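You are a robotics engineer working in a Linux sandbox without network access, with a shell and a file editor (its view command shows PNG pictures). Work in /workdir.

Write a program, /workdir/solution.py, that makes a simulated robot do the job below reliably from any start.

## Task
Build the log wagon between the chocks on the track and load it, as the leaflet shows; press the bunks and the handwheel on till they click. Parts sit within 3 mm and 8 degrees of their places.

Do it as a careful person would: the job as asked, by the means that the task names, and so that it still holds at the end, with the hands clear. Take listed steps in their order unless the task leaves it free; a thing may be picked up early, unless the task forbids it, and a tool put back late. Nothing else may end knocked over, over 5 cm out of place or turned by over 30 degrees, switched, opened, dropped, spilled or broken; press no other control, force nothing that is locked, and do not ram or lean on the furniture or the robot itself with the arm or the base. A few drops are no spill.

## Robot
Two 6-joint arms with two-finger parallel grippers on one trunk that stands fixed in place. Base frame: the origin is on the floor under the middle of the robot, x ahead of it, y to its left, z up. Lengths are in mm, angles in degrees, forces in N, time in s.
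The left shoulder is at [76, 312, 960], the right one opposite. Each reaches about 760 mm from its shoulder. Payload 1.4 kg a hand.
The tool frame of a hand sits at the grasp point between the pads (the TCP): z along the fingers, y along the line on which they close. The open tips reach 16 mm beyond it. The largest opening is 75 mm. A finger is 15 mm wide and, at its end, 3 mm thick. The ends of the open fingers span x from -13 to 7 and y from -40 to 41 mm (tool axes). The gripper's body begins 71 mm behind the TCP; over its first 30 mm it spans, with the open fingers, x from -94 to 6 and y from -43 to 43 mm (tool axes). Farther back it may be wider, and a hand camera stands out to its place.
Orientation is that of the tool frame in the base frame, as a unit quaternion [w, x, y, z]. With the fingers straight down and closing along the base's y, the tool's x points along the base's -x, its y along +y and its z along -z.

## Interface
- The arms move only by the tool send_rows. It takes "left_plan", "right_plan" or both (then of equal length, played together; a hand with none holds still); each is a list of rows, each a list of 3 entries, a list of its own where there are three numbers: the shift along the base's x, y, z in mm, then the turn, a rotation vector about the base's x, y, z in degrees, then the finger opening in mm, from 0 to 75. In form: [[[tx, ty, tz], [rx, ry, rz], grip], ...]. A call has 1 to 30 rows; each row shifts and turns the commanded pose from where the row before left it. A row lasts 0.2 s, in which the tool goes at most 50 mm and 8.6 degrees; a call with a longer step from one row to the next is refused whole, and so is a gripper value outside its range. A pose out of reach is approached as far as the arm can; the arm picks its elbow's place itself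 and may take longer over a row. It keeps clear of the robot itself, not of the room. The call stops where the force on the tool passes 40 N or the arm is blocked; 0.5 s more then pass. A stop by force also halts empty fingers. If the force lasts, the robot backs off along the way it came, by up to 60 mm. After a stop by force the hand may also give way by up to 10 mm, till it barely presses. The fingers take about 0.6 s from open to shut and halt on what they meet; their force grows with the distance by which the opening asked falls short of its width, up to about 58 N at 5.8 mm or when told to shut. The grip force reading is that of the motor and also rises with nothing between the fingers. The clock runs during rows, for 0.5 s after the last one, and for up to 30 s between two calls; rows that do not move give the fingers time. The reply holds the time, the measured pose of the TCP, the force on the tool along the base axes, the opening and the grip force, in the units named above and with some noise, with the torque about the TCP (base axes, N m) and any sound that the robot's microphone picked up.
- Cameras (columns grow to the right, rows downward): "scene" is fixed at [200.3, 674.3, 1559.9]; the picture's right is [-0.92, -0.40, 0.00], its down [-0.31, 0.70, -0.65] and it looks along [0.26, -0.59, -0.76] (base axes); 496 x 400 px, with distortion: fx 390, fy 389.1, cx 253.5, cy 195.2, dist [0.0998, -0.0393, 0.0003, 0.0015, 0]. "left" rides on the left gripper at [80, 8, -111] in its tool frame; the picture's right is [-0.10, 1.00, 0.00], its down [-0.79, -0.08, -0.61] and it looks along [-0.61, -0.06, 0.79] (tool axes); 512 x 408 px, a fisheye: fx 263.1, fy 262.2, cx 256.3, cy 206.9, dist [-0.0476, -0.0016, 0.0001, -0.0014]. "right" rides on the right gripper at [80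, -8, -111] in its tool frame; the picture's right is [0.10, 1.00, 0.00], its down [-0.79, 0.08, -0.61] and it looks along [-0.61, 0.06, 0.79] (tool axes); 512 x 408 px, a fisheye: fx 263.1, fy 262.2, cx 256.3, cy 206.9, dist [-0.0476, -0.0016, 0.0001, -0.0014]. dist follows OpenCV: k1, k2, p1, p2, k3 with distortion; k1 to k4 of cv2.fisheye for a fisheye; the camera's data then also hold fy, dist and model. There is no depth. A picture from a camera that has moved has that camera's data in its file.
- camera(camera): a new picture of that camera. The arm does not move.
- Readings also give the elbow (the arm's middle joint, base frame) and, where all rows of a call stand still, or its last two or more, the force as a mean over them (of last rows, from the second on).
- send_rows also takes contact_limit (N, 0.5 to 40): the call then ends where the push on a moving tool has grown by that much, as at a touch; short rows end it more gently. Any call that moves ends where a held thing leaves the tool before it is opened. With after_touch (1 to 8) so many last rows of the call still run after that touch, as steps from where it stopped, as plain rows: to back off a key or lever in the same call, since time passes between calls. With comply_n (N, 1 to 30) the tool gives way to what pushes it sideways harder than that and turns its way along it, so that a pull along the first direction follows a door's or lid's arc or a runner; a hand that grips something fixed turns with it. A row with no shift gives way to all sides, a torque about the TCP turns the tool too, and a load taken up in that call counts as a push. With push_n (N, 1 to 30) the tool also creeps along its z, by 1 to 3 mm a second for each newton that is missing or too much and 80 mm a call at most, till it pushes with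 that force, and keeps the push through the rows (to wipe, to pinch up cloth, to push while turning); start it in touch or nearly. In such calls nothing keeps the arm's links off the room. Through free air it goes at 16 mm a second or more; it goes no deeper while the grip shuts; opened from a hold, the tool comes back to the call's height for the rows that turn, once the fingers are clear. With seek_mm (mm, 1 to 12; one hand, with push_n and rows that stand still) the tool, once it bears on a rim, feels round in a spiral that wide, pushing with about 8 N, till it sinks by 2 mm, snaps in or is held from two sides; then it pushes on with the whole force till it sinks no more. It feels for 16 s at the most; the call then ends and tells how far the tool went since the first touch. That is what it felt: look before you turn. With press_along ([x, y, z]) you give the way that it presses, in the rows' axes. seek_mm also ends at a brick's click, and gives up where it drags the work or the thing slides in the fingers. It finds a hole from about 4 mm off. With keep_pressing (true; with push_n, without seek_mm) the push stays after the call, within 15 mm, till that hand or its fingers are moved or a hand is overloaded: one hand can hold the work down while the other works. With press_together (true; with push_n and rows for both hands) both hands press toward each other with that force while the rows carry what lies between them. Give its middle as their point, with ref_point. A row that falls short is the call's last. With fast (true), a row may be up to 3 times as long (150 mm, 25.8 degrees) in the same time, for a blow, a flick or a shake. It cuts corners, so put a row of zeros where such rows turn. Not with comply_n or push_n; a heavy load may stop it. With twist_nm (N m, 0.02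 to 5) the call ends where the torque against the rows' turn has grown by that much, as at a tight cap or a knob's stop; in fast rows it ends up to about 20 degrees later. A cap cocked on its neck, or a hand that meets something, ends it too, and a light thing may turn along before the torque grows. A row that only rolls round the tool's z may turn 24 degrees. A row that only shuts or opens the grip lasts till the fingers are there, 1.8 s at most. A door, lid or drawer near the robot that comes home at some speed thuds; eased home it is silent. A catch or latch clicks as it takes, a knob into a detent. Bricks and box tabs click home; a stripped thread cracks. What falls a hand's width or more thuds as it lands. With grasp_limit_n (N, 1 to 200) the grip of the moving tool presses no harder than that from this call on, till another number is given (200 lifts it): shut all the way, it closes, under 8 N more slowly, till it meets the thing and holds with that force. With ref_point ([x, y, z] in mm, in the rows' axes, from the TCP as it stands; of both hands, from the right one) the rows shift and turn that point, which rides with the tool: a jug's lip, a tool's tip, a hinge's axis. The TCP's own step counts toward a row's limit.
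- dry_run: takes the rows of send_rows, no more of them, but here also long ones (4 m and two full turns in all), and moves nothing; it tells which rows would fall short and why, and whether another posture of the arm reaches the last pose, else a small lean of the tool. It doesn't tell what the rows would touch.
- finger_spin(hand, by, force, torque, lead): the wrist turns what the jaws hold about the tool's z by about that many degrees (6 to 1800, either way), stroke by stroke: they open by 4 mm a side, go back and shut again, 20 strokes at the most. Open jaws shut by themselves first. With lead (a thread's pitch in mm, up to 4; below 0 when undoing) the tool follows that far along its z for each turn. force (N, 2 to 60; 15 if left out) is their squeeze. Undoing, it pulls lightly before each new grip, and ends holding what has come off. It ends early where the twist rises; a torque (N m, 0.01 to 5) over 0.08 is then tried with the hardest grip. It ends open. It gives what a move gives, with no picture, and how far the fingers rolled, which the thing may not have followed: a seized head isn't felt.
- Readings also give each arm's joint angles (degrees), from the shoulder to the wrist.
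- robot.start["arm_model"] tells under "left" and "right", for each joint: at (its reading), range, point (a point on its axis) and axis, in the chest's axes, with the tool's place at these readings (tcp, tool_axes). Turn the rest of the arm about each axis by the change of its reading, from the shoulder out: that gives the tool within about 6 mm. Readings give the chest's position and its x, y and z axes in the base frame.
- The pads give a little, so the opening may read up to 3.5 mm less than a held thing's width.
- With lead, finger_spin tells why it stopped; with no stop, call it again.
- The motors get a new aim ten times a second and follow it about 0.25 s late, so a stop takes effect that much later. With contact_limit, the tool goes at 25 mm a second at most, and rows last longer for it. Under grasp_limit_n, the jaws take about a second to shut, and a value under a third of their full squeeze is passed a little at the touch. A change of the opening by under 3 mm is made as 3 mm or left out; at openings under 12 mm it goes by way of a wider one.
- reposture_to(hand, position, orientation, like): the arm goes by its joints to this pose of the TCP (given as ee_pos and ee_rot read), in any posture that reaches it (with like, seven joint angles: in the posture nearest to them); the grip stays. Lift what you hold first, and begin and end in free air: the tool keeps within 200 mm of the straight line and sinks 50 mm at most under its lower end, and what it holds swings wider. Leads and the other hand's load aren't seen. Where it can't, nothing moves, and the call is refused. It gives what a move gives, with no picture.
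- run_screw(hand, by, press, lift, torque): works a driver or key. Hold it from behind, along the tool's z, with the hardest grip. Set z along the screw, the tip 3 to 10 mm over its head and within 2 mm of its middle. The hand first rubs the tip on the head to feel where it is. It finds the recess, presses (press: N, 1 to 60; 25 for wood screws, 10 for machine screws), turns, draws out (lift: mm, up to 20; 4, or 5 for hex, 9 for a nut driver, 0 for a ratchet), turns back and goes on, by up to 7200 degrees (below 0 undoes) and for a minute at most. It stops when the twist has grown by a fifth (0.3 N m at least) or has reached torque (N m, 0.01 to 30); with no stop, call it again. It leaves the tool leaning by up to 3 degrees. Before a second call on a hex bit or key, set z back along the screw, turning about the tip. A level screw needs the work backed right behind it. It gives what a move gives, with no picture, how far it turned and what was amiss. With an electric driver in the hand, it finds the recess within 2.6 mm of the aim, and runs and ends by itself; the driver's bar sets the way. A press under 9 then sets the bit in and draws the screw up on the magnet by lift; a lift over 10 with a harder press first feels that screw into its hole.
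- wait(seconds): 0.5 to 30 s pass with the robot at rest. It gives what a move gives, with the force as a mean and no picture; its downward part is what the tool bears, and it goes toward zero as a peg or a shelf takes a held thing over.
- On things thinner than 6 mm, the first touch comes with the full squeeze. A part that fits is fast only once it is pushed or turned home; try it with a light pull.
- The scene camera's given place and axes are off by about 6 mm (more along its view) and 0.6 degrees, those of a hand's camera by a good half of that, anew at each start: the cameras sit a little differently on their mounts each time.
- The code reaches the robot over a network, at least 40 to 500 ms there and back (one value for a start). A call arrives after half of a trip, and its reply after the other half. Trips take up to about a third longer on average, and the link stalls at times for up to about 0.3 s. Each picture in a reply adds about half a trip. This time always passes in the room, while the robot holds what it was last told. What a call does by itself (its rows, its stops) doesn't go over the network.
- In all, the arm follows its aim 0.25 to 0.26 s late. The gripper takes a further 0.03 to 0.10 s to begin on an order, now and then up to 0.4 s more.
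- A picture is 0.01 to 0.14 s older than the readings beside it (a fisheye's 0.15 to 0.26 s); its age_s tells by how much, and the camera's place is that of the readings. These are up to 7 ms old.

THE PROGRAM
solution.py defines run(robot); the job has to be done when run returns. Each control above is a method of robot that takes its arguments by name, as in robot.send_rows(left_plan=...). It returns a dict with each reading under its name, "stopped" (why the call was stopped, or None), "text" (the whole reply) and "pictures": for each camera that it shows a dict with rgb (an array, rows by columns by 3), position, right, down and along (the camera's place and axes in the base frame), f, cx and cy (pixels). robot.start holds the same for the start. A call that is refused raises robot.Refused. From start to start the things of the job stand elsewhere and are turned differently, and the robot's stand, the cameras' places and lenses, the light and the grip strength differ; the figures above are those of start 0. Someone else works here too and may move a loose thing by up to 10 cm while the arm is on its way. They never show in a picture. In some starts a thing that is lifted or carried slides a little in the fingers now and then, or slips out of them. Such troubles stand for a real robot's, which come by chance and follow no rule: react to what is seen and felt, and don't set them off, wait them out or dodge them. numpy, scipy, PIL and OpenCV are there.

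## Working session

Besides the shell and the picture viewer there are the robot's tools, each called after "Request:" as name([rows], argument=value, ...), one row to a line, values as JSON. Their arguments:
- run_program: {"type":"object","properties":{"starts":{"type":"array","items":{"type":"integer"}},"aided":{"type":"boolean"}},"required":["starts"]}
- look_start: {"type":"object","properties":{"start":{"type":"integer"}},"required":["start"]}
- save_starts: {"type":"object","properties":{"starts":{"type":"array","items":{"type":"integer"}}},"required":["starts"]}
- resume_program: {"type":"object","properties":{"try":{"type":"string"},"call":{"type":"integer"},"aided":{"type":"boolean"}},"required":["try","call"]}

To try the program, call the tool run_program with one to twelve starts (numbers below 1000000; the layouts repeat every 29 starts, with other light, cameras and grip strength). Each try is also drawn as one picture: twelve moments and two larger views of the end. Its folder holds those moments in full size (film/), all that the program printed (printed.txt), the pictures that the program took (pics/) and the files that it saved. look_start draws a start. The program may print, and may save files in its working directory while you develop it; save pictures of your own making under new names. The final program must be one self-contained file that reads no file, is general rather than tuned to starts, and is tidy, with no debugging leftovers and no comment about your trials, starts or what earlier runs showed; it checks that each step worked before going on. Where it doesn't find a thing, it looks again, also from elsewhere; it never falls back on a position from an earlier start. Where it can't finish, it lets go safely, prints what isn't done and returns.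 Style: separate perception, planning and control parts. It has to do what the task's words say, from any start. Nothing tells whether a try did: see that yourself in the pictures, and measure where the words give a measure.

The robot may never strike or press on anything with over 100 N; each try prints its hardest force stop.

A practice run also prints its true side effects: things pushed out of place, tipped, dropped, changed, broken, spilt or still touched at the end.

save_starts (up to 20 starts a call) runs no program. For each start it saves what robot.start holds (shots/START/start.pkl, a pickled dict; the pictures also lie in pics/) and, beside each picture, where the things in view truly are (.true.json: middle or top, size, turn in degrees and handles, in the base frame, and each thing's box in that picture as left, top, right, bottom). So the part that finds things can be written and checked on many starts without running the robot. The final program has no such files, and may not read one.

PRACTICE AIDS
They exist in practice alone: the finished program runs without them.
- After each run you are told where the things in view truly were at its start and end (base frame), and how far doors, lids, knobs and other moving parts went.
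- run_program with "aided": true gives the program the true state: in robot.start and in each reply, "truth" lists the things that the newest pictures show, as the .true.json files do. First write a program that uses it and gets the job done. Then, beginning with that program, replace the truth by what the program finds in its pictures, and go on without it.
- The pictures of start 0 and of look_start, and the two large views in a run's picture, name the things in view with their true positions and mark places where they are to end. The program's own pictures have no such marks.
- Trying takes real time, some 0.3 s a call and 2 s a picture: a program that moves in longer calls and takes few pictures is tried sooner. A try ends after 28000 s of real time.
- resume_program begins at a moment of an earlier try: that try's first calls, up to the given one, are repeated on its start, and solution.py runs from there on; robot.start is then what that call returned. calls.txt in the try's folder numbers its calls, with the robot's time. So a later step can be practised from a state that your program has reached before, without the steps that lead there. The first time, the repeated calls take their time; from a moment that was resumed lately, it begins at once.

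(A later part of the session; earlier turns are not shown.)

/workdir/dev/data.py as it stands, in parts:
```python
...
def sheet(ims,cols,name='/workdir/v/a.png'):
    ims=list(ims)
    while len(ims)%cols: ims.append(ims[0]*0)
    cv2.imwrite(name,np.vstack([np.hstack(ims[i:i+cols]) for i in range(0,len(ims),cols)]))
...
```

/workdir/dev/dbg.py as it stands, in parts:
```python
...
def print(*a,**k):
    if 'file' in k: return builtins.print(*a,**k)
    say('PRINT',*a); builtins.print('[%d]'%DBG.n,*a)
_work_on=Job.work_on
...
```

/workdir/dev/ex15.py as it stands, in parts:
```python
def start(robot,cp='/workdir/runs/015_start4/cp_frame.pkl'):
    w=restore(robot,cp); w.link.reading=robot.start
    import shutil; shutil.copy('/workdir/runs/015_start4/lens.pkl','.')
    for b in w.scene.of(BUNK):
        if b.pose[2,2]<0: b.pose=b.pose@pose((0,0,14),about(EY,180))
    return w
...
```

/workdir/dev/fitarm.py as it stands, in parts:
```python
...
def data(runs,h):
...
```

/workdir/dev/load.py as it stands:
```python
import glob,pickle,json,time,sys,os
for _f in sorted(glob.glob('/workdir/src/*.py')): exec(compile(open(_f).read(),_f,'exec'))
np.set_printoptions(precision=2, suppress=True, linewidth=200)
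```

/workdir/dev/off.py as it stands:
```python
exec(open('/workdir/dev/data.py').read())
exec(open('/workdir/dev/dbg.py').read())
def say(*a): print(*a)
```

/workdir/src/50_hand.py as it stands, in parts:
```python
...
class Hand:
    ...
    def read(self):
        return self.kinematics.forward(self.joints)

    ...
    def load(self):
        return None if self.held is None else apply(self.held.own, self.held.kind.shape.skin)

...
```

Request:
run_program(starts=[1,2,5,6,9,13])

```text
start 1: the program ran to its end; ended at 3207 s after 1377 calls; force stops 1, the hardest at 44 N; side effects: none; picture: runs/034_start1/film.png
truly, at the start (base frame, mm): wheelset middle [320.0, -99.0, 760.0], turned -94.0 degrees; wheelset middle [311.0, -201.0, 768.0], turned -7.0 degrees; wagon frame middle [425.0, 349.0, 785.0], turned 5.0 degrees; knuckle coupler middle [465.0, 265.0, 756.0], turned -85.0 degrees; knuckle coupler middle [636.0, 279.0, 748.0], turned 166.0 degrees; stake middle [312.0, 250.0, 783.0], turned -85.0 degrees; stake middle [349.0, 254.0, 783.0], turned -85.0 degrees; stake middle [385.0, 257.0, 783.0], turned -85.0 degrees; stake middle [422.0, 260.0, 783.0], turned -85.0 degrees; log middle [559.0, -225.0, 765.0], turned -90.0 degrees; log middle [503.0, -225.0, 765.0], turned -90.0 degrees; log middle [447.0, -225.0, 765.0], turned -90.0 degrees; log bunk middle [387.0, -347.0, 752.0], turned 88.0 degrees; log bunk middle [438.0, -119.0, 757.0], turned -99.0 degrees; brake handwheel middle [601.0, 327.0, 748.0], turned -93.0 degrees; wheel and log board middle [445.0, -225.0, 748.0], turned -90.0 degrees
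truly, at the end (base frame, mm): wheelset middle [570.0, -41.0, 760.0], turned -33.0 degrees; wheelset middle [485.0, 102.0, 784.0], turned -90.0 degrees; wagon frame middle [485.0, 47.0, 802.0], turned -90.0 degrees; knuckle coupler middle [327.0, 38.0, 748.0], turned 0.0 degrees; knuckle coupler middle [375.0, 162.0, 748.0], turned -145.0 degrees; stake middle [312.0, 250.0, 783.0], turned -85.0 degrees; stake middle [348.0, 254.0, 783.0], turned -85.0 degrees; stake middle [385.0, 257.0, 783.0], turned -85.0 degrees; stake middle [422.0, 260.0, 783.0], turned -85.0 degrees; log middle [559.0, -225.0, 765.0], turned -90.0 degrees; log middle [503.0, -225.0, 765.0], turned -90.0 degrees; log middle [447.0, -225.0, 765.0], turned -90.0 degrees; log bunk middle [387.0, -347.0, 752.0], turned 88.0 degrees; log bunk middle [438.0, -119.0, 757.0], turned -98.0 degrees; brake handwheel middle [601.0, 327.0, 748.0], turned -93.0 degrees; wagon frame board middle [429.0, 309.0, 752.0], turned -85.0 degrees
[123] right wheelset: no free way for the left arm
[124] right wheelset: no free way for the left arm
[155] right wheelset: the left arm was stopped: stopped in row 7 (left hand): the held thing left the tool; the commanded pose is now the measured one
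[181] right wheelset: the right arm was stopped: stopped in row 7 (right hand): the held thing left the tool; the commanded pose is now the measured one
[360] left coupler: the left coupler can't be put in with this grip
[360] left coupler: the left coupler can't be put in with this grip
[458] left coupler: the frame is not where it was
[499] frame: the left arm was stopped: out of reach
[675] left coupler: the frame is not where it was
[824] frame: the frame is not where it was
[1098] frame: the frame is not where it was
[1361] left coupler: the frame is not where it was
[1377] Not done: left coupler, right coupler, left bunk, right bunk, handwheel, far stake of the right bunk, far stake of the left bunk, near stake of the right bunk, near stake of the left bunk, far log, near log, top log
[1377] calls 1377 cpu 496

start 2: the program ran to its end; ended at 71 s after 35 calls; force stops 1, the hardest at 40 N; side effects: none; picture: runs/034_start2/film.png
truly, at the start (base frame, mm): wheelset middle [270.0, 10.0, 764.0], turned 43.0 degrees; wheelset middle [299.0, -103.0, 768.0], turned -91.0 degrees; wagon frame middle [373.0, 457.0, 785.0], turned -2.0 degrees; knuckle coupler middle [402.0, 369.0, 756.0], turned -92.0 degrees; knuckle coupler middle [489.0, 348.0, 756.0], turned 30.0 degrees; stake middle [248.0, 374.0, 783.0], turned -92.0 degrees; stake middle [285.0, 372.0, 783.0], turned -92.0 degrees; stake middle [322.0, 371.0, 783.0], turned -92.0 degrees; stake middle [359.0, 370.0, 783.0], turned -92.0 degrees; log middle [495.0, -119.0, 765.0], turned -91.0 degrees; log middle [439.0, -119.0, 765.0], turned -91.0 degrees; log middle [383.0, -118.0, 765.0], turned -91.0 degrees; log bunk middle [299.0, -157.0, 757.0], turned -91.0 degrees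; log bunk middle [278.0, -216.0, 757.0], turned -97.0 degrees; brake handwheel middle [687.0, 370.0, 748.0], turned 74.0 degrees; wheel and log board middle [381.0, -118.0, 748.0], turned -91.0 degrees
truly, at the end (base frame, mm): wheelset middle [270.0, 10.0, 764.0], turned 43.0 degrees; wheelset middle [299.0, -103.0, 768.0], turned -91.0 degrees; wagon frame middle [373.0, 457.0, 785.0], turned -2.0 degrees; knuckle coupler middle [402.0, 369.0, 756.0], turned -92.0 degrees; knuckle coupler middle [489.0, 348.0, 756.0], turned 30.0 degrees; stake middle [248.0, 374.0, 783.0], turned -92.0 degrees; stake middle [285.0, 372.0, 783.0], turned -92.0 degrees; stake middle [322.0, 371.0, 783.0], turned -92.0 degrees; stake middle [359.0, 370.0, 783.0], turned -92.0 degrees; log middle [495.0, -119.0, 765.0], turned -91.0 degrees; log middle [439.0, -119.0, 765.0], turned -91.0 degrees; log middle [383.0, -118.0, 765.0], turned -91.0 degrees; log bunk middle [299.0, -157.0, 757.0], turned -91.0 degrees; log bunk middle [278.0, -216.0, 757.0], turned -97.0 degrees; brake handwheel middle [687.0, 370.0, 748.0], turned 74.0 degrees; wagon frame board middle [372.0, 417.0, 752.0], turned -92.0 degrees
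[33] the right arm was stopped: stopped in row 4 (right hand): the force on the tool passed its limit at 40 N (the readings are from after the stop); the commanded pose is now the measured one
[35] Not done: the whole wagon
[35] calls 35 cpu 10

start 5: the program ran to its end; ended at 2490 s after 1431 calls; force stops 0; side effects: none; picture: runs/034_start5/film.png
truly, at the start (base frame, mm): wheelset middle [371.0, -70.0, 764.0], turned -36.0 degrees; wheelset middle [385.0, -161.0, 768.0], turned 73.0 degrees; wagon frame middle [522.0, 409.0, 785.0], turned 8.0 degrees; knuckle coupler middle [437.0, 285.0, 756.0], turned -1.0 degrees; knuckle coupler middle [571.0, 340.0, 756.0], turned -81.0 degrees; stake middle [374.0, 308.0, 783.0], turned -81.0 degrees; stake middle [410.0, 314.0, 783.0], turned -81.0 degrees; stake middle [447.0, 319.0, 783.0], turned -81.0 degrees; stake middle [483.0, 325.0, 783.0], turned -81.0 degrees; log middle [610.0, -190.0, 765.0], turned -93.0 degrees; log middle [554.0, -187.0, 765.0], turned -93.0 degrees; log middle [499.0, -185.0, 765.0], turned -93.0 degrees; log bunk middle [413.0, -221.0, 757.0], turned -93.0 degrees; log bunk middle [411.0, -269.0, 757.0], turned -93.0 degrees; brake handwheel middle [635.0, 358.0, 756.0], turned -152.0 degrees; wheel and log board middle [497.0, -185.0, 748.0], turned -93.0 degrees
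truly, at the end (base frame, mm): wheelset middle [618.0, 134.0, 767.0], turned -93.0 degrees; wheelset middle [588.0, 158.0, 776.0], turned -87.0 degrees; wagon frame middle [646.0, 103.0, 787.0], turned -120.0 degrees; knuckle coupler middle [582.0, -6.0, 792.0], turned -121.0 degrees; stake middle [373.0, 308.0, 783.0], turned -81.0 degrees; stake middle [410.0, 314.0, 783.0], turned -81.0 degrees; stake middle [446.0, 320.0, 783.0], turned -81.0 degrees; stake middle [483.0, 326.0, 783.0], turned -81.0 degrees; log middle [671.0, 67.0, 757.0], turned -93.0 degrees; log middle [553.0, -125.0, 768.0], turned -76.0 degrees; log middle [497.0, -160.0, 765.0], turned -87.0 degrees; log bunk middle [415.0, -208.0, 757.0], turned -87.0 degrees; log bunk middle [418.0, -256.0, 757.0], turned -87.0 degrees; brake handwheel middle [635.0, 358.0, 756.0], turned -152.0 degrees; wagon frame board middle [486.0, 375.0, 752.0], turned -81.0 degrees; yellow duster middle [627.0, -440.0, 758.0], its own corners [[592.0, -481.0, 743.0], [495.0, -534.0, 746.0], [591.0, -499.0, 743.0], [767.0, -439.0, 743.0]], 36% lying open
[94] left wheelset: no free way for the right arm
[95] left wheelset: no free way for the right arm
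[140] left wheelset: no free way for the right arm
[141] left wheelset: no free way for the right arm
[186] left wheelset: no free way for the right arm
[187] left wheelset: no free way for the right arm
[571] left coupler: the frame is not where it was
[1191] right coupler: the frame is not where it was
[1244] right coupler: the right arm was stopped: stopped in row 15 (right hand): the held thing left the tool; the commanded pose is now the measured one
[1430] frame: there is no way to take a frame
[1430] frame: there is no way to take a frame
[1430] frame: there is no way to take a frame
[1430] frame: there is no way to take a frame
[1430] frame: there is no way to take a frame
[1431] Not done: frame, left bunk, right bunk, handwheel, far stake of the right bunk, far stake of the left bunk, near stake of the right bunk, near stake of the left bunk, far log, near log, top log
[1431] calls 1431 cpu 516

start 6: the program ran to its end; ended at 67 s after 30 calls; force stops 1, the hardest at 43 N; side effects: none; picture: runs/034_start6/film.png
truly, at the start (base frame, mm): wheelset middle [413.0, -25.0, 764.0], turned 157.0 degrees; wheelset middle [413.0, -111.0, 768.0], turned -90.0 degrees; wagon frame middle [495.0, 455.0, 785.0], turned 0.0 degrees; knuckle coupler middle [527.0, 368.0, 756.0], turned -90.0 degrees; knuckle coupler middle [573.0, 368.0, 756.0], turned -90.0 degrees; stake middle [373.0, 367.0, 783.0], turned -90.0 degrees; stake middle [410.0, 367.0, 783.0], turned -90.0 degrees; stake middle [447.0, 367.0, 783.0], turned -90.0 degrees; stake middle [484.0, 367.0, 783.0], turned -90.0 degrees; log middle [609.0, -125.0, 765.0], turned -90.0 degrees; log middle [553.0, -125.0, 765.0], turned -90.0 degrees; log middle [497.0, -125.0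, 765.0], turned -90.0 degrees; log bunk middle [358.0, -169.0, 757.0], turned -104.0 degrees; log bunk middle [411.0, -232.0, 757.0], turned 79.0 degrees; brake handwheel middle [652.0, 425.0, 748.0], turned -63.0 degrees; wagon frame board middle [495.0, 415.0, 752.0], turned -90.0 degrees
truly, at the end (base frame, mm): wheelset middle [413.0, -25.0, 764.0], turned 157.0 degrees; wheelset middle [413.0, -111.0, 768.0], turned -90.0 degrees; wagon frame middle [495.0, 455.0, 785.0], turned 0.0 degrees; knuckle coupler middle [527.0, 368.0, 756.0], turned -90.0 degrees; knuckle coupler middle [573.0, 368.0, 756.0], turned -90.0 degrees; stake middle [373.0, 367.0, 783.0], turned -90.0 degrees; stake middle [410.0, 367.0, 783.0], turned -90.0 degrees; stake middle [447.0, 367.0, 783.0], turned -90.0 degrees; stake middle [484.0, 367.0, 783.0], turned -90.0 degrees; log middle [609.0, -125.0, 765.0], turned -90.0 degrees; log middle [553.0, -125.0, 765.0], turned -90.0 degrees; log middle [497.0, -125.0, 765.0], turned -90.0 degrees; log bunk middle [358.0, -169.0, 757.0], turned -104.0 degrees; log bunk middle [411.0, -232.0, 757.0], turned 79.0 degrees; brake handwheel middle [652.0, 425.0, 748.0], turned -63.0 degrees; wagon frame board middle [495.0, 415.0, 752.0], turned -90.0 degrees
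[28] the right arm was stopped: stopped in row 4 (right hand): the force on the tool passed its limit at 43 N (the readings are from after the stop); the commanded pose is now the measured one
[30] Not done: the whole wagon
[30] calls 30 cpu 6

start 9: the program ran to its end; ended at 1903 s after 1099 calls; force stops 0; side effects: none; picture: runs/034_start9/film.png
truly, at the start (base frame, mm): wheelset middle [358.0, -148.0, 768.0], turned 90.0 degrees; wheelset middle [298.0, -240.0, 764.0], turned 66.0 degrees; wagon frame middle [429.0, 346.0, 785.0], turned 3.0 degrees; knuckle coupler middle [465.0, 260.0, 756.0], turned -87.0 degrees; knuckle coupler middle [714.0, 256.0, 748.0], turned 77.0 degrees; stake middle [311.0, 253.0, 783.0], turned -87.0 degrees; stake middle [348.0, 254.0, 783.0], turned -87.0 degrees; stake middle [385.0, 256.0, 783.0], turned -87.0 degrees; stake middle [422.0, 258.0, 783.0], turned -87.0 degrees; log middle [558.0, -257.0, 765.0], turned -92.0 degrees; log middle [502.0, -255.0, 765.0], turned -92.0 degrees; log middle [446.0, -254.0, 765.0], turned -92.0 degrees; log bunk middle [361.0, -291.0, 757.0], turned -92.0 degrees; log bunk middle [359.0, -339.0, 757.0], turned -92.0 degrees; brake handwheel middle [531.0, 236.0, 756.0], turned 178.0 degrees; wheel and log board middle [444.0, -254.0, 748.0], turned -92.0 degrees
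truly, at the end (base frame, mm): wheelset middle [486.0, 102.0, 784.0], turned 89.0 degrees; wheelset middle [485.0, -2.0, 784.0], turned 89.0 degrees; wagon frame middle [485.0, 50.0, 810.0], turned -91.0 degrees; knuckle coupler middle [487.0, 176.0, 803.0], turned 89.0 degrees; knuckle coupler middle [484.0, -76.0, 803.0], turned -91.0 degrees; stake middle [391.0, 133.0, 746.0], turned -149.0 degrees; stake middle [520.0, -2.0, 850.0], turned -120.0 degrees; stake middle [521.0, 102.0, 850.0], turned -59.0 degrees; stake middle [449.0, -1.0, 850.0], turned 135.0 degrees; log middle [558.0, -257.0, 765.0], turned -92.0 degrees; log middle [501.0, -286.0, 765.0], turned -92.0 degrees; log middle [446.0, -254.0, 765.0], turned -92.0 degrees; log bunk middle [485.0, -2.0, 823.0], turned -90.0 degrees; log bunk middle [486.0, 102.0, 823.0], turned -90.0 degrees; brake handwheel middle [458.0, -48.0, 845.0], turned -157.0 degrees; wagon frame board middle [432.0, 306.0, 752.0], turned -87.0 degrees
[127] right wheelset: no free way for the left arm
[128] right wheelset: no free way for the left arm
[211] frame: the left arm was stopped: stopped in row 4 (left hand): the held thing left the tool; the commanded pose is now the measured one
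[324] left coupler: the frame is not where it was
[341] left coupler: no free way for the left arm
[811] handwheel: the left arm was stopped: out of reach
[813] handwheel: the right arm was stopped: out of reach
[1008] near stake of the right bunk: no free way for the right arm
[1009] near stake of the right bunk: no free way for the right arm
[1085] near stake of the left bunk: the stake is not where it was
[1098] near stake of the left bunk: there is no way to take a stake
[1098] near stake of the left bunk: there is no way to take a stake
[1098] near stake of the left bunk: there is no way to take a stake
[1098] near stake of the left bunk: there is no way to take a stake
[1098] near stake of the left bunk: there is no way to take a stake
[1098] near stake of the left bunk: there is no way to take a stake
[1098] near stake of the left bunk: there is no way to take a stake
[1098] near stake of the left bunk: there is no way to take a stake
[1098] near stake of the left bunk: there is no way to take a stake
[1098] near stake of the left bunk: there is no way to take a stake
[1099] Not done: near stake of the left bunk, far log, near log, top log
[1099] calls 1099 cpu 249

start 13: the program ran to its end; ended at 4827 s after 2303 calls; force stops 0; side effects: none; picture: runs/034_start13/film.png
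truly, at the start (base frame, mm): wheelset middle [392.0, -69.0, 764.0], turned 51.0 degrees; wheelset middle [412.0, -172.0, 768.0], turned -90.0 degrees; wagon frame middle [500.0, 412.0, 785.0], turned -4.0 degrees; knuckle coupler middle [449.0, 292.0, 756.0], turned 177.0 degrees; knuckle coupler middle [582.0, 283.0, 756.0], turned -40.0 degrees; stake middle [372.0, 333.0, 783.0], turned -94.0 degrees; stake middle [408.0, 331.0, 783.0], turned -94.0 degrees; stake middle [445.0, 328.0, 783.0], turned -94.0 degrees; stake middle [482.0, 325.0, 783.0], turned -94.0 degrees; log middle [607.0, -186.0, 765.0], turned -90.0 degrees; log middle [551.0, -186.0, 765.0], turned -90.0 degrees; log middle [495.0, -186.0, 765.0], turned -90.0 degrees; log bunk middle [411.0, -226.0, 757.0], turned -90.0 degrees; log bunk middle [371.0, -300.0, 756.0], turned -164.0 degrees; brake handwheel middle [647.0, 331.0, 750.0], turned 100.0 degrees; wheel and log board middle [493.0, -186.0, 748.0], turned -90.0 degrees
truly, at the end (base frame, mm): wheelset middle [537.0, -143.0, 769.0], turned -108.0 degrees; wheelset middle [539.0, -186.0, 768.0], turned -147.0 degrees; wagon frame middle [525.0, 100.0, 786.0], turned -89.0 degrees; knuckle coupler middle [500.0, -148.0, 753.0], turned 77.0 degrees; knuckle coupler middle [583.0, 252.0, 747.0], turned -150.0 degrees; stake middle [372.0, 333.0, 783.0], turned -94.0 degrees; stake middle [409.0, 331.0, 783.0], turned -94.0 degrees; stake middle [445.0, 328.0, 783.0], turned -94.0 degrees; stake middle [482.0, 325.0, 783.0], turned -94.0 degrees; log middle [601.0, -263.0, 765.0], turned -95.0 degrees; log middle [537.0, -349.0, 765.0], turned -96.0 degrees; log middle [490.0, -254.0, 765.0], turned -95.0 degrees; log bunk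 middle [403.0, -286.0, 757.0], turned -95.0 degrees; log bunk middle [521.0, 152.0, 798.0], turned -89.0 degrees; brake handwheel middle [648.0, 331.0, 750.0], turned 99.0 degrees; wagon frame board middle [497.0, 372.0, 752.0], turned -94.0 degrees
[507] left bunk: the frame is not where it was
[766] frame: the frame is not where it was
[866] frame: the frame is not where it was
[1133] frame: the frame is not where it was
[1396] frame: the frame is not where it was
[1653] frame: the frame is not where it was
[1869] frame: the frame is not where it was
[2091] frame: the frame is not where it was
[2302] frame: the frame is not where it was
[2303] Not done: frame, right bunk, handwheel, far stake of the right bunk, far stake of the left bunk, near stake of the right bunk, near stake of the left bunk, far log, near log, top log
[2303] calls 2303 cpu 928
```

```bash
cd /workdir; sed -i "s/say('PRINT',\*a); builtins.print('\[%d\]'%DBG.n,\*a)/say('PRINT',*a)\n    if str(a[0]).startswith(('Not done','The wagon','CRASH','calls')): builtins.print(*[str(x)[:60] for x in a])/" dev/dbg.py; for s in 2 6; do tail -n 9 runs/034_start$s/log.txt | cut -c1-330; done; ls runs/034_start2 runs/034_start2/film
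```

```text
[32 10s]   look 032 left share 0.86 innov [ 1.99 -1.57  0.14 -0.35 -0.53  0.08] doubt 0.67
[33 10s]    >> send_rows {} stopped in row 4 (right hand): the force on the tool passed its limit at 40 N (the readings are from after the stop); the commanded pose is now the measured one right joints allow a turn about the tool's z of: [130.0, -120.0] / the right forearm leant on something, up to 27 N / stops so far: 1, the ha
[33 10s] PRINT the right arm was stopped: stopped in row 4 (right hand): the force on the tool passed its limit at 40 N (the readings are from after the stop); the commanded pose is now the measured one
[33 10s]    withdraw None
[33 10s]    withdraw None
[34 10s]    >> send_rows {} None left joints allow a turn about the tool's z of: [120.0, -120.0] / the right forearm leant on something, up to 13 N / stops so far: 1, the hardest at 40 N
[35 10s]    >> send_rows {} None right joints allow a turn about the tool's z of: [120.0, -120.0] / the right forearm leant on something, up to 22 N / stops so far: 1, the hardest at 40 N
[35 10s] PRINT Not done: the whole wagon
[35 10s] PRINT calls 35 cpu 10
[27 6s]   look 027 left share 0.86 innov [ 2.11 -0.85 -0.16 -0.27 -0.33 -0.18] doubt 0.63
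[28 6s]    >> send_rows {} stopped in row 4 (right hand): the force on the tool passed its limit at 43 N (the readings are from after the stop); the commanded pose is now the measured one right joints allow a turn about the tool's z of: [130.0, -120.0] / stops so far: 1, the hardest at 43 N / stopped in row 4 (right hand): the f
[28 6s] PRINT the right arm was stopped: stopped in row 4 (right hand): the force on the tool passed its limit at 43 N (the readings are from after the stop); the commanded pose is now the measured one
[28 6s]    withdraw None
[28 6s]    withdraw None
[29 6s]    >> send_rows {} None left joints allow a turn about the tool's z of: [120.0, -130.0] / the right forearm leant on something, up to 11 N / stops so far: 1, the hardest at 43 N
[30 6s]    >> send_rows {} None right joints allow a turn about the tool's z of: [120.0, -130.0] / the right forearm leant on something, up to 8 N / stops so far: 1, the hardest at 43 N
[30 6s] PRINT Not done: the whole wagon
[30 6s] PRINT calls 30 cpu 6
runs/034_start2:
calls.txt
f
film
film.png
lens.pkl
log.txt
pics
printed.txt
solution.py
w

runs/034_start2/film:
00_0s.png
01_7s.png
02_12s.png
03_17s.png
04_30s.png
05_37s.png
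06_44s.png
07_50s.png
08_55s.png
09_61s.png
10_66s.png
11_71s.png
```

View /workdir/runs/034_start6/film.png

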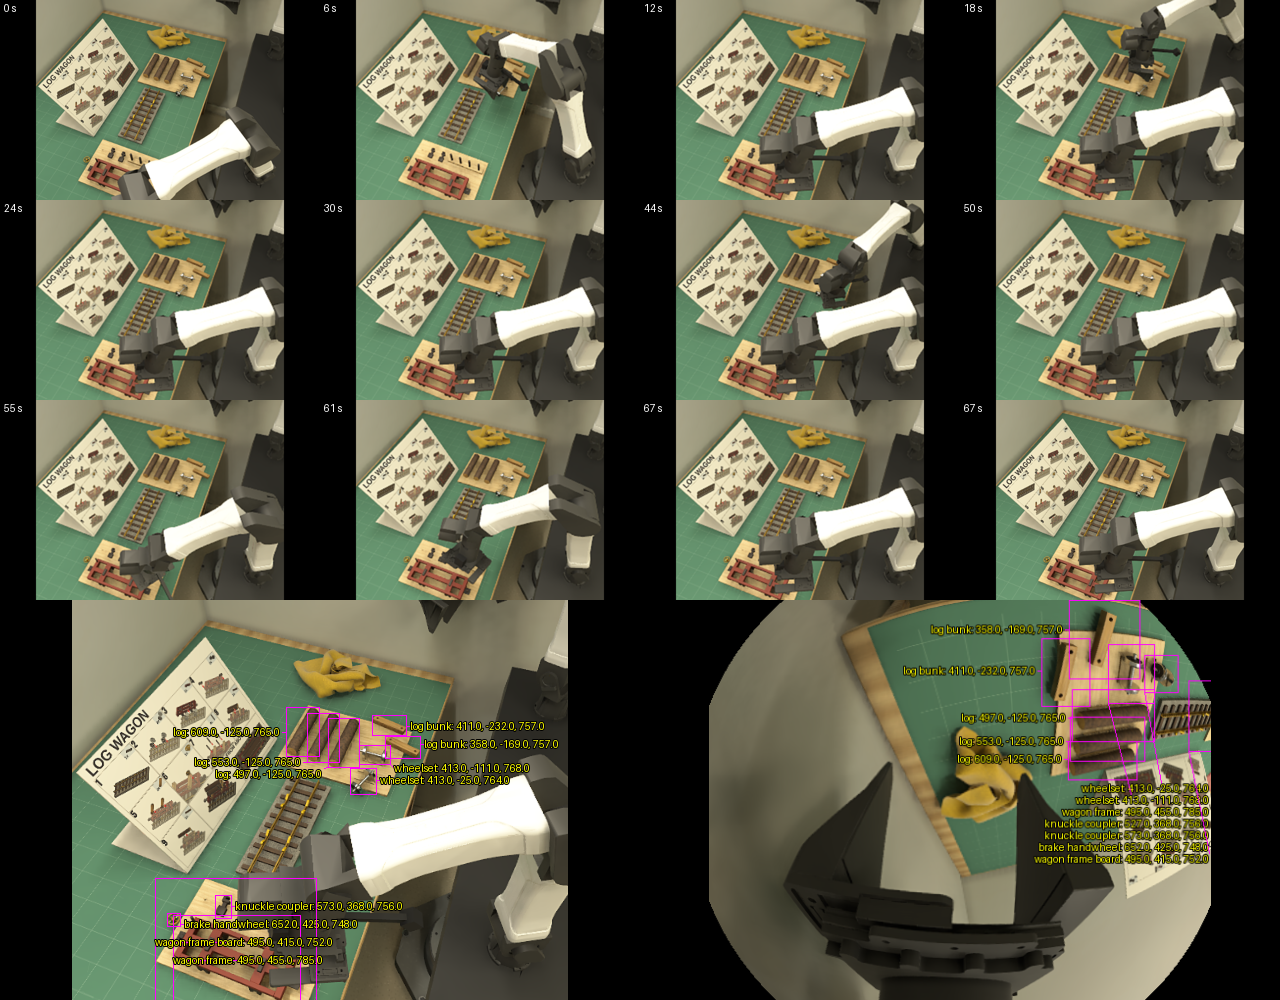

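```bash
cd /workdir; rm -f v/a.png; cat > /tmp/t6.py <<'P'
exec(open('/workdir/dev/off.py').read())
ims=[]
for s in (2,6,16,23):
    S=pickle.load(open(f'shots/{s}/start.pkl','rb'))
    T=json.load(open(f'shots/{s}/pics/000_scene.true.json')); T=T if isinstance(T,list) else T['things']
    print(s,[(t['name'],t['centre']) for t in T if 'board' in t['name'] or 'track' in t['name']], S['right_ee_pos'],S['left_ee_pos'])
    for c in ('scene','right','left'):
        im=S['pictures'][c]['rgb'][:,:,::-1]
        if c!='scene': im=cv2.rotate(im,cv2.ROTATE_180)
        ims.append(cv2.resize(im,(400,320),interpolation=cv2.INTER_AREA))
sheet(ims,3)
P
python /tmp/t6.py
```

```text
Traceback (most recent call last):
  File "/tmp/t6.py", line 6, in <module>
    print(s,[(t['name'],t['centre']) for t in T if 'board' in t['name'] or 'track' in t['name']], S['right_ee_pos'],S['left_ee_pos'])
    ~~~~~^^^^^^^^^^^^^^^^^^^^^^^^^^^^^^^^^^^^^^^^^^^^^^^^^^^^^^^^^^^^^^^^^^^^^^^^^^^^^^^^^^^^^^^^^^^^^^^^^^^^^^^^^^^^^^^^^^^^^^^^^^^^
  File "<string>", line 104, in print
  File "<string>", line 3, in say
  File "<string>", line 104, in print
  File "<string>", line 3, in say
  File "<string>", line 104, in print
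  File "<string>", line 3, in say
  File "<string>", line 104, in print
  File "<string>", line 3, in say
  File "<string>", line 104, in print
  File "<string>", line 3, in say
  File "<string>", line 104, in print
  File "<string>", line 3, in say
  File "<string>", line 104, in print
  File "<string>", line 3, in say
  File "<string>", line 104, in print
  File "<string>", line 3, in say
  File "<string>", line 104, in print
  File "<string>", line 3, in say
  File "<string>", line 104, in print
  File "<string>", line 3, in say
  File "<string>", line 104, in print
  File "<string>", line 3, in say
  File "<string>", line 104, in print
  File "<string>", line 3, in say
  File "<string>", line 104, in print
  File "<string>", line 3, in say
  File "<string>", line 104, in print
  File "<string>", line 3, in say
  File "<string>", line 104, in print
  File "<string>", line 3, in say
  File "<string>", line 104, in print
  File "<string>", line 3, in say
  File "<string>", line 104, in print
  File "<string>", line 3, in say
  File "<string>", line 104, in print
  File "<string>", line 3, in say
  File "<string>", line 104, in print
  File "<string>", line 3, in say
  File "<string>", line 104, in print
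  File "<string>", line 3, in say
  File "<string>", line 104, in print
  File "<string>", line 3, in say
  File "<string>", line 104, in print
  File "<string>", line 3, in say
  File "<string>", line 104, in print
  File "<string>", line 3, in say
  File "<string>", line 104, in print
  File "<string>", line 3, in say
  File "<string>", line 104, in print
  File "<string>", line 3, in say
  File "<string>", line 104, in print
  File "<string>", line 3, in say
  File "<string>", line 104, in print
  File "<string>", line 3, in say
  File "<string>", line 104, in print
  File "<string>", line 3, in say
  File "<string>", line 104, in print
  File "<string>", line 3, in say
  File "<string>", line 104, in print
  File "<string>", line 3, in say
  File "<string>", line 104, in print
  File "<string>", line 3, in say
  File "<string>", line 104, in print
  File "<string>", line 3, in say
  File "<string>", line 104, in print
  File "<string>", line 3, in say
  File "<string>", line 104, in print
  File "<string>", line 3, in say
  File "<string>", line 104, in print
  File "<string>", line 3, in say
  File "<string>", line 104, in print
  File "<string>", line 3, in say
  File "<string>", line 104, in print
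  File "<string>", line 3, in say
  File "<string>", line 104, in print
  File "<string>", line 3, in say
  File "<string>", line 104, in print
  File "<string>", line 3, in say
  File "<string>", line 104, in print
  File "<string>", line 3, in say
  File "<string>", line 104, in print
  File "<string>", line 3, in say
  File "<string>", line 104, in print
  File "<string>", line 3, in say
  File "<string>", line 104, in print
  File "<string>", line 3, in say
  File "<string>", line 104, in print
  File "<string>", line 3, in say
  File "<string>", line 104, in print
  File "<string>", line 3, in say
  File "<string>", line 104, in print
  File "<string>", line 3, in say
  File "<string>", line 104, in print
  File "<string>", line 3, in say
  File "<string>", line 104, in print
  File "<string>", line 3, in say
  File "<string>", line 104, in print
  File "<string>", line 3, in say
  File "<string>", line 104, in print
  File "<string>", line 3, in say
  File "<string>", line 104, in print
  File "<string>", line 3, in say
  File "<string>", line 104, in print
  File "<string>", line 3, in say
  File "<string>", line 104, in print
  File "<string>", line 3, in say
  File "<string>", line 104, in print
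  File "<string>", line 3, in say
  File "<string>", line 104, in print
  File "<string>", line 3, in say
  File "<string>", line 104, in print
  File "<string>", line 3, in say
  File "<string>", line 104, in print
  File "<string>", line 3, in say
  File "<string>", line 104, in print
  File "<string>", line 3, in say
  File "<string>", line 104, in print
  File "<string>", line 3, in say
  File "<string>", line 104, in print
  File "<string>", line 3, in say
  File "<string>", line 104, in print
  File "<string>", line 3, in say
  File "<string>", line 104, in print
  File "<string>", line 3, in say
  File "<string>", line 104, in print
  File "<string>", line 3, in say
  File "<string>", line 104, in print
  File "<string>", line 3, in say
  File "<string>", line 104, in print
  File "<string>", line 3, in say
  File "<string>", line 104, in print
  File "<string>", line 3, in say
  File "<string>", line 104, in print
  File "<string>", line 3, in say
  File "<string>", line 104, in print
  File "<string>", line 3, in say
  File "<string>", line 104, in print
  File "<string>", line 3, in say
  File "<string>", line 104, in print
  File "<string>", line 3, in say
  File "<string>", line 104, in print
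  File "<string>", line 3, in say
  File "<string>", line 104, in print
  File "<string>", line 3, in say
  File "<string>", line 104, in print
  File "<string>", line 3, in say
  File "<string>", line 104, in print
  File "<string>", line 3, in say
  File "<string>", line 104, in print
  File "<string>", line 3, in say
  File "<string>", line 104, in print
  File "<string>", line 3, in say
  File "<string>", line 104, in print
  File "<string>", line 3, in say
  File "<string>", line 104, in print
  File "<string>", line 3, in say
  File "<string>", line 104, in print
  File "<string>", line 3, in say
  File "<string>", line 104, in print
  File "<string>", line 3, in say
  File "<string>", line 104, in print
  File "<string>", line 3, in say
  File "<string>", line 104, in print
  File "<string>", line 3, in say
  File "<string>", line 104, in print
  File "<string>", line 3, in say
  File "<string>", line 104, in print
  File "<string>", line 3, in say
  File "<string>", line 104, in print
  File "<string>", line 3, in say
  File "<string>", line 104, in print
  File "<string>", line 3, in say
  File "<string>", line 104, in print
  File "<string>", line 3, in say
  File "<string>", line 104, in print
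  File "<string>", line 3, in say
  File "<string>", line 104, in print
  File "<string>", line 3, in say
  File "<string>", line 104, in print
  File "<string>", line 3, in say
  File "<string>", line 104, in print
  File "<string>", line 3, in say
  File "<string>", line 104, in print
  File "<string>", line 3, in say
  File "<string>", line 104, in print
  File "<string>", line 3, in say
  File "<string>", line 104, in print
  File "<string>", line 3, in say
  File "<string>", line 104, in print
  File "<string>", line 3, in say
  File "<string>", line 104, in print
  File "<string>", line 3, in say
  File "<string>", line 104, in print
  File "<string>", line 3, in say
  File "<string>", line 104, in print
  File "<string>", line 3, in say
  File "<string>", line 104, in print
  File "<string>", line 3, in say
  File "<string>", line 104, in print
  File "<string>", line 3, in say
  File "<string>", line 104, in print
  File "<string>", line 3, in say
  File "<string>", line 104, in print
  File "<string>", line 3, in say
  File "<string>", line 104, in print
  File "<string>", line 3, in say
  File "<string>", line 104, in print
  File "<string>", line 3, in say
  File "<string>", line 104, in print
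  File "<string>", line 3, in say
  File "<string>", line 104, in print
  File "<string>", line 3, in say
  File "<string>", line 104, in print
  File "<string>", line 3, in say
  File "<string>", line 104, in print
  File "<string>", line 3, in say
  File "<string>", line 104, in print
  File "<string>", line 3, in say
  File "<string>", line 104, in print
  File "<string>", line 3, in say
  File "<string>", line 104, in print
  File "<string>", line 3, in say
  File "<string>", line 104, in print
  File "<string>", line 3, in say
  File "<string>", line 104, in print
  File "<string>", line 3, in say
  File "<string>", line 104, in print
  File "<string>", line 3, in say
  File "<string>", line 104, in print
  File "<string>", line 3, in say
  File "<string>", line 104, in print
  File "<string>", line 3, in say
  File "<string>", line 104, in print
  File "<string>", line 3, in say
  File "<string>", line 104, in print
  File "<string>", line 3, in say
  File "<string>", line 104, in print
  File "<string>", line 3, in say
  File "<string>", line 104, in print
  File "<string>", line 3, in say
  File "<string>", line 104, in print
  File "<string>", line 3, in say
  File "<string>", line 104, in print
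  File "<string>", line 3, in say
  File "<string>", line 104, in print
  File "<string>", line 3, in say
  File "<string>", line 104, in print
  File "<string>", line 3, in say
  File "<string>", line 104, in print
  File "<string>", line 3, in say
  File "<string>", line 104, in print
  File "<string>", line 3, in say
  File "<string>", line 104, in print
  File "<string>", line 3, in say
  File "<string>", line 104, in print
  File "<string>", line 3, in say
  File "<string>", line 104, in print
  File "<string>", line 3, in say
  File "<string>", line 104, in print
  File "<string>", line 3, in say
  File "<string>", line 104, in print
  File "<string>", line 3, in say
  File "<string>", line 104, in print
  File "<string>", line 3, in say
  File "<string>", line 104, in print
  File "<string>", line 3, in say
  File "<string>", line 104, in print
  File "<string>", line 3, in say
  File "<string>", line 104, in print
  File "<string>", line 3, in say
  File "<string>", line 104, in print
  File "<string>", line 3, in say
  File "<string>", line 104, in print
  File "<string>", line 3, in say
  File "<string>", line 104, in print
  File "<string>", line 3, in say
  File "<string>", line 104, in print
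  File "<string>", line 3, in say
  File "<string>", line 104, in print
  File "<string>", line 3, in say
  File "<string>", line 104, in print
  File "<string>", line 3, in say
  File "<string>", line 104, in print
  File "<string>", line 3, in say
  File "<string>", line 104, in print
  File "<string>", line 3, in say
  File "<string>", line 104, in print
  File "<string>", line 3, in say
  File "<string>", line 104, in print
  File "<string>", line 3, in say
  File "<string>", line 104, in print
  File "<string>", line 3, in say
  File "<string>", line 104, in print
  File "<string>", line 3, in say
  File "<string>", line 104, in print
  File "<string>", line 3, in say
  File "<string>", line 104, in print
  File "<string>", line 3, in say
  File "<string>", line 104, in print
  File "<string>", line 3, in say
  File "<string>", line 104, in print
  File "<string>", line 3, in say
  File "<string>", line 104, in print
  File "<string>", line 3, in say
  File "<string>", line 104, in print
  File "<string>", line 3, in say
  File "<string>", line 104, in print
  File "<string>", line 3, in say
  File "<string>", line 104, in print
  File "<string>", line 3, in say
  File "<string>", line 104, in print
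  File "<string>", line 3, in say
  File "<string>", line 104, in print
  File "<string>", line 3, in say
  File "<string>", line 104, in print
  File "<string>", line 3, in say
  File "<string>", line 104, in print
  File "<string>", line 3, in say
  File "<string>", line 104, in print
  File "<string>", line 3, in say
  File "<string>", line 104, in print
  File "<string>", line 3, in say
  File "<string>", line 104, in print
  File "<string>", line 3, in say
  File "<string>", line 104, in print
  File "<string>", line 3, in say
  File "<string>", line 104, in print
  File "<string>", line 3, in say
  File "<string>", line 104, in print
  File "<string>", line 3, in say
  File "<string>", line 104, in print
  File "<string>", line 3, in say
  File "<string>", line 104, in print
  File "<string>", line 3, in say
  File "<string>", line 104, in print
  File "<string>", line 3, in say
  File "<string>", line 104, in print
  File "<string>", line 3, in say
  File "<string>", line 104, in print
  File "<string>", line 3, in say
  File "<string>", line 104, in print
  File "<string>", line 3, in say
  File "<string>", line 104, in print
  File "<string>", line 3, in say
  File "<string>", line 104, in print
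  File "<string>", line 3, in say
  File "<string>", line 104, in print
  File "<string>", line 3, in say
  File "<string>", line 104, in print
  File "<string>", line 3, in say
  File "<string>", line 104, in print
  File "<string>", line 3, in say
  File "<string>", line 104, in print
  File "<string>", line 3, in say
  File "<string>", line 104, in print
  File "<string>", line 3, in say
  File "<string>", line 104, in print
  File "<string>", line 3, in say
  File "<string>", line 104, in print
  File "<string>", line 3, in say
  File "<string>", line 104, in print
  File "<string>", line 3, in say
  File "<string>", line 104, in print
  File "<string>", line 3, in say
  File "<string>", line 104, in print
  File "<string>", line 3, in say
  File "<string>", line 104, in print
  File "<string>", line 3, in say
  File "<string>", line 104, in print
  File "<string>", line 3, in say
  File "<string>", line 104, in print
  File "<string>", line 3, in say
  File "<string>", line 104, in print
  File "<string>", line 3, in say
  File "<string>", line 104, in print
  File "<string>", line 3, in say
  File "<string>", line 104, in print
  File "<string>", line 3, in say
  File "<string>", line 104, in print
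  File "<string>", line 3, in say
  File "<string>", line 104, in print
  File "<string>", line 3, in say
  File "<string>", line 104, in print
  File "<string>", line 3, in say
  File "<string>", line 104, in print
  File "<string>", line 3, in say
  File "<string>", line 104, in print
  File "<string>", line 3, in say
  File "<string>", line 104, in print
  File "<string>", line 3, in say
  File "<string>", line 104, in print
  File "<string>", line 3, in say
  File "<string>", line 104, in print
  File "<string>", line 3, in say
  File "<string>", line 104, in print
  File "<string>", line 3, in say
  File "<string>", line 104, in print
  File "<string>", line 3, in say
  File "<string>", line 104, in print
  File "<string>", line 3, in say
  File "<string>", line 104, in print
  File "<string>", line 3, in say
  File "<string>", line 104, in print
  File "<string>", line 3, in say
  File "<string>", line 104, in print
  File "<string>", line 3, in say
  File "<string>", line 104, in print
  File "<string>", line 3, in say
< truncated lines 413-589 >
... 104, in print
  File "<string>", line 3, in say
  File "<string>", line 104, in print
  File "<string>", line 3, in say
  File "<string>", line 104, in print
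  File "<string>", line 3, in say
  File "<string>", line 104, in print
  File "<string>", line 3, in say
  File "<string>", line 104, in print
  File "<string>", line 3, in say
  File "<string>", line 104, in print
  File "<string>", line 3, in say
  File "<string>", line 104, in print
  File "<string>", line 3, in say
  File "<string>", line 104, in print
  File "<string>", line 3, in say
  File "<string>", line 104, in print
  File "<string>", line 3, in say
  File "<string>", line 104, in print
  File "<string>", line 3, in say
  File "<string>", line 104, in print
  File "<string>", line 3, in say
  File "<string>", line 104, in print
  File "<string>", line 3, in say
  File "<string>", line 104, in print
  File "<string>", line 3, in say
  File "<string>", line 104, in print
  File "<string>", line 3, in say
  File "<string>", line 104, in print
  File "<string>", line 3, in say
  File "<string>", line 104, in print
  File "<string>", line 3, in say
  File "<string>", line 104, in print
  File "<string>", line 3, in say
  File "<string>", line 104, in print
  File "<string>", line 3, in say
  File "<string>", line 104, in print
  File "<string>", line 3, in say
  File "<string>", line 104, in print
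  File "<string>", line 3, in say
  File "<string>", line 104, in print
  File "<string>", line 3, in say
  File "<string>", line 104, in print
  File "<string>", line 3, in say
  File "<string>", line 104, in print
  File "<string>", line 3, in say
  File "<string>", line 104, in print
  File "<string>", line 3, in say
  File "<string>", line 104, in print
  File "<string>", line 3, in say
  File "<string>", line 104, in print
  File "<string>", line 3, in say
  File "<string>", line 104, in print
  File "<string>", line 3, in say
  File "<string>", line 104, in print
  File "<string>", line 3, in say
  File "<string>", line 104, in print
  File "<string>", line 3, in say
  File "<string>", line 104, in print
  File "<string>", line 3, in say
  File "<string>", line 104, in print
  File "<string>", line 3, in say
  File "<string>", line 104, in print
  File "<string>", line 3, in say
  File "<string>", line 104, in print
  File "<string>", line 3, in say
  File "<string>", line 104, in print
  File "<string>", line 3, in say
  File "<string>", line 104, in print
  File "<string>", line 3, in say
  File "<string>", line 104, in print
  File "<string>", line 3, in say
  File "<string>", line 104, in print
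  File "<string>", line 3, in say
  File "<string>", line 104, in print
  File "<string>", line 3, in say
  File "<string>", line 104, in print
  File "<string>", line 3, in say
  File "<string>", line 104, in print
  File "<string>", line 3, in say
  File "<string>", line 104, in print
  File "<string>", line 3, in say
  File "<string>", line 104, in print
  File "<string>", line 3, in say
  File "<string>", line 104, in print
  File "<string>", line 3, in say
  File "<string>", line 104, in print
  File "<string>", line 3, in say
  File "<string>", line 104, in print
  File "<string>", line 3, in say
  File "<string>", line 104, in print
  File "<string>", line 3, in say
  File "<string>", line 104, in print
  File "<string>", line 3, in say
  File "<string>", line 104, in print
  File "<string>", line 3, in say
  File "<string>", line 104, in print
  File "<string>", line 3, in say
  File "<string>", line 104, in print
  File "<string>", line 3, in say
  File "<string>", line 104, in print
  File "<string>", line 3, in say
  File "<string>", line 104, in print
  File "<string>", line 3, in say
  File "<string>", line 104, in print
  File "<string>", line 3, in say
  File "<string>", line 104, in print
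  File "<string>", line 3, in say
  File "<string>", line 104, in print
  File "<string>", line 3, in say
  File "<string>", line 104, in print
  File "<string>", line 3, in say
  File "<string>", line 104, in print
  File "<string>", line 3, in say
  File "<string>", line 104, in print
  File "<string>", line 3, in say
  File "<string>", line 104, in print
  File "<string>", line 3, in say
  File "<string>", line 104, in print
  File "<string>", line 3, in say
  File "<string>", line 104, in print
  File "<string>", line 3, in say
  File "<string>", line 104, in print
  File "<string>", line 3, in say
  File "<string>", line 104, in print
  File "<string>", line 3, in say
  File "<string>", line 104, in print
  File "<string>", line 3, in say
  File "<string>", line 104, in print
  File "<string>", line 3, in say
  File "<string>", line 104, in print
  File "<string>", line 3, in say
  File "<string>", line 104, in print
  File "<string>", line 3, in say
  File "<string>", line 104, in print
  File "<string>", line 3, in say
  File "<string>", line 104, in print
  File "<string>", line 3, in say
  File "<string>", line 104, in print
  File "<string>", line 3, in say
  File "<string>", line 104, in print
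  File "<string>", line 3, in say
  File "<string>", line 104, in print
  File "<string>", line 3, in say
  File "<string>", line 104, in print
  File "<string>", line 3, in say
  File "<string>", line 104, in print
  File "<string>", line 3, in say
  File "<string>", line 104, in print
  File "<string>", line 3, in say
  File "<string>", line 104, in print
  File "<string>", line 3, in say
  File "<string>", line 104, in print
  File "<string>", line 3, in say
  File "<string>", line 104, in print
  File "<string>", line 3, in say
  File "<string>", line 104, in print
  File "<string>", line 3, in say
  File "<string>", line 104, in print
  File "<string>", line 3, in say
  File "<string>", line 104, in print
  File "<string>", line 3, in say
  File "<string>", line 104, in print
  File "<string>", line 3, in say
  File "<string>", line 104, in print
  File "<string>", line 3, in say
  File "<string>", line 104, in print
  File "<string>", line 3, in say
  File "<string>", line 104, in print
  File "<string>", line 3, in say
  File "<string>", line 104, in print
  File "<string>", line 3, in say
  File "<string>", line 104, in print
  File "<string>", line 3, in say
  File "<string>", line 104, in print
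  File "<string>", line 3, in say
  File "<string>", line 104, in print
  File "<string>", line 3, in say
  File "<string>", line 104, in print
  File "<string>", line 3, in say
  File "<string>", line 104, in print
  File "<string>", line 3, in say
  File "<string>", line 104, in print
  File "<string>", line 3, in say
  File "<string>", line 104, in print
  File "<string>", line 3, in say
  File "<string>", line 104, in print
  File "<string>", line 3, in say
  File "<string>", line 104, in print
  File "<string>", line 3, in say
  File "<string>", line 104, in print
  File "<string>", line 3, in say
  File "<string>", line 104, in print
  File "<string>", line 3, in say
  File "<string>", line 104, in print
  File "<string>", line 3, in say
  File "<string>", line 104, in print
  File "<string>", line 3, in say
  File "<string>", line 104, in print
  File "<string>", line 3, in say
  File "<string>", line 104, in print
  File "<string>", line 3, in say
  File "<string>", line 104, in print
  File "<string>", line 3, in say
  File "<string>", line 104, in print
  File "<string>", line 3, in say
  File "<string>", line 104, in print
  File "<string>", line 3, in say
  File "<string>", line 104, in print
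  File "<string>", line 3, in say
  File "<string>", line 104, in print
  File "<string>", line 3, in say
  File "<string>", line 104, in print
  File "<string>", line 3, in say
  File "<string>", line 104, in print
  File "<string>", line 3, in say
  File "<string>", line 104, in print
  File "<string>", line 3, in say
  File "<string>", line 104, in print
  File "<string>", line 3, in say
  File "<string>", line 104, in print
  File "<string>", line 3, in say
  File "<string>", line 104, in print
  File "<string>", line 3, in say
  File "<string>", line 104, in print
  File "<string>", line 3, in say
  File "<string>", line 104, in print
  File "<string>", line 3, in say
  File "<string>", line 104, in print
  File "<string>", line 3, in say
  File "<string>", line 104, in print
  File "<string>", line 3, in say
  File "<string>", line 104, in print
  File "<string>", line 3, in say
  File "<string>", line 104, in print
  File "<string>", line 3, in say
  File "<string>", line 104, in print
  File "<string>", line 3, in say
  File "<string>", line 104, in print
  File "<string>", line 3, in say
  File "<string>", line 104, in print
  File "<string>", line 3, in say
  File "<string>", line 104, in print
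  File "<string>", line 3, in say
  File "<string>", line 104, in print
  File "<string>", line 3, in say
  File "<string>", line 104, in print
  File "<string>", line 3, in say
  File "<string>", line 104, in print
  File "<string>", line 3, in say
  File "<string>", line 104, in print
  File "<string>", line 3, in say
  File "<string>", line 104, in print
  File "<string>", line 3, in say
  File "<string>", line 104, in print
  File "<string>", line 3, in say
  File "<string>", line 104, in print
  File "<string>", line 3, in say
  File "<string>", line 104, in print
  File "<string>", line 3, in say
  File "<string>", line 104, in print
  File "<string>", line 3, in say
  File "<string>", line 104, in print
  File "<string>", line 3, in say
  File "<string>", line 104, in print
  File "<string>", line 3, in say
  File "<string>", line 104, in print
  File "<string>", line 3, in say
  File "<string>", line 104, in print
  File "<string>", line 3, in say
  File "<string>", line 104, in print
  File "<string>", line 3, in say
  File "<string>", line 104, in print
  File "<string>", line 3, in say
  File "<string>", line 104, in print
  File "<string>", line 3, in say
  File "<string>", line 104, in print
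  File "<string>", line 3, in say
  File "<string>", line 104, in print
  File "<string>", line 3, in say
  File "<string>", line 104, in print
  File "<string>", line 3, in say
  File "<string>", line 104, in print
  File "<string>", line 3, in say
  File "<string>", line 104, in print
  File "<string>", line 3, in say
  File "<string>", line 104, in print
  File "<string>", line 3, in say
  File "<string>", line 104, in print
  File "<string>", line 3, in say
  File "<string>", line 104, in print
  File "<string>", line 3, in say
  File "<string>", line 104, in print
  File "<string>", line 3, in say
  File "<string>", line 104, in print
  File "<string>", line 3, in say
  File "<string>", line 104, in print
  File "<string>", line 3, in say
  File "<string>", line 104, in print
  File "<string>", line 3, in say
  File "<string>", line 104, in print
  File "<string>", line 3, in say
  File "<string>", line 104, in print
  File "<string>", line 3, in say
  File "<string>", line 104, in print
  File "<string>", line 3, in say
  File "<string>", line 104, in print
  File "<string>", line 3, in say
  File "<string>", line 104, in print
  File "<string>", line 3, in say
  File "<string>", line 104, in print
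  File "<string>", line 3, in say
  File "<string>", line 104, in print
  File "<string>", line 3, in say
  File "<string>", line 104, in print
  File "<string>", line 3, in say
  File "<string>", line 104, in print
  File "<string>", line 3, in say
  File "<string>", line 104, in print
  File "<string>", line 3, in say
  File "<string>", line 104, in print
  File "<string>", line 3, in say
  File "<string>", line 104, in print
  File "<string>", line 3, in say
  File "<string>", line 104, in print
  File "<string>", line 3, in say
  File "<string>", line 104, in print
  File "<string>", line 3, in say
  File "<string>", line 104, in print
  File "<string>", line 3, in say
  File "<string>", line 104, in print
  File "<string>", line 3, in say
  File "<string>", line 104, in print
  File "<string>", line 3, in say
  File "<string>", line 104, in print
  File "<string>", line 3, in say
  File "<string>", line 104, in print
  File "<string>", line 3, in say
  File "<string>", line 104, in print
  File "<string>", line 3, in say
  File "<string>", line 104, in print
  File "<string>", line 3, in say
  File "<string>", line 104, in print
  File "<string>", line 3, in say
  File "<string>", line 104, in print
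  File "<string>", line 3, in say
  File "<string>", line 104, in print
  File "<string>", line 3, in say
  File "<string>", line 104, in print
  File "<string>", line 3, in say
  File "<string>", line 104, in print
  File "<string>", line 3, in say
  File "<string>", line 104, in print
  File "<string>", line 3, in say
  File "<string>", line 104, in print
  File "<string>", line 3, in say
  File "<string>", line 104, in print
  File "<string>", line 3, in say
  File "<string>", line 104, in print
  File "<string>", line 3, in say
  File "<string>", line 104, in print
  File "<string>", line 3, in say
  File "<string>", line 104, in print
  File "<string>", line 3, in say
  File "<string>", line 104, in print
  File "<string>", line 3, in say
  File "<string>", line 104, in print
  File "<string>", line 3, in say
  File "<string>", line 104, in print
  File "<string>", line 3, in say
  File "<string>", line 104, in print
  File "<string>", line 3, in say
  File "<string>", line 104, in print
  File "<string>", line 3, in say
  File "<string>", line 104, in print
  File "<string>", line 3, in say
  File "<string>", line 104, in print
  File "<string>", line 3, in say
  File "<string>", line 104, in print
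  File "<string>", line 3, in say
  File "<string>", line 104, in print
  File "<string>", line 3, in say
  File "<string>", line 104, in print
  File "<string>", line 3, in say
  File "<string>", line 104, in print
  File "<string>", line 3, in say
  File "<string>", line 104, in print
  File "<string>", line 3, in say
  File "<string>", line 104, in print
  File "<string>", line 3, in say
  File "<string>", line 104, in print
  File "<string>", line 3, in say
  File "<string>", line 104, in print
  File "<string>", line 3, in say
  File "<string>", line 104, in print
  File "<string>", line 3, in say
  File "<string>", line 104, in print
  File "<string>", line 3, in say
  File "<string>", line 104, in print
  File "<string>", line 3, in say
  File "<string>", line 104, in print
  File "<string>", line 3, in say
  File "<string>", line 104, in print
  File "<string>", line 3, in say
  File "<string>", line 104, in print
  File "<string>", line 3, in say
  File "<string>", line 104, in print
  File "<string>", line 3, in say
  File "<string>", line 104, in print
  File "<string>", line 3, in say
  File "<string>", line 104, in print
  File "<string>", line 3, in say
  File "<string>", line 104, in print
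  File "<string>", line 3, in say
  File "<string>", line 104, in print
RecursionError: maximum recursion depth exceeded
```

View /workdir/v/a.png

```text
The path /workdir/v/a.png does not exist. Please provide a valid path.
```

```bash
cd /workdir; cat > dev/off.py <<'P'
exec(open('/workdir/dev/data.py').read())
exec(open('/workdir/dev/dbg.py').read())
sys.tracebacklimit=6
print=builtins.print
def say(*a): builtins.print(*a)
def checkpoint(w,name): pass
P
python /tmp/t6.py 2>&1 | tail -8 | cut -c1-250
```

```text
2 [('wheel and log board', [381.0, -118.0, 748.0])] [270.6, -34.3, 962.8] [284.7, 275.3, 961.5]
6 [('wagon frame board', [495.0, 415.0, 752.0])] [286.1, -419.0, 992.1] [279.0, 572.7, 961.8]
16 [('wheel and log board', [453.0, -300.0, 748.0])] [333.8, -211.4, 984.4] [263.2, 78.4, 985.1]
23 [('wheel and log board', [545.0, -275.0, 748.0])] [336.4, -206.7, 962.1] [276.5, 438.6, 959.0]
```

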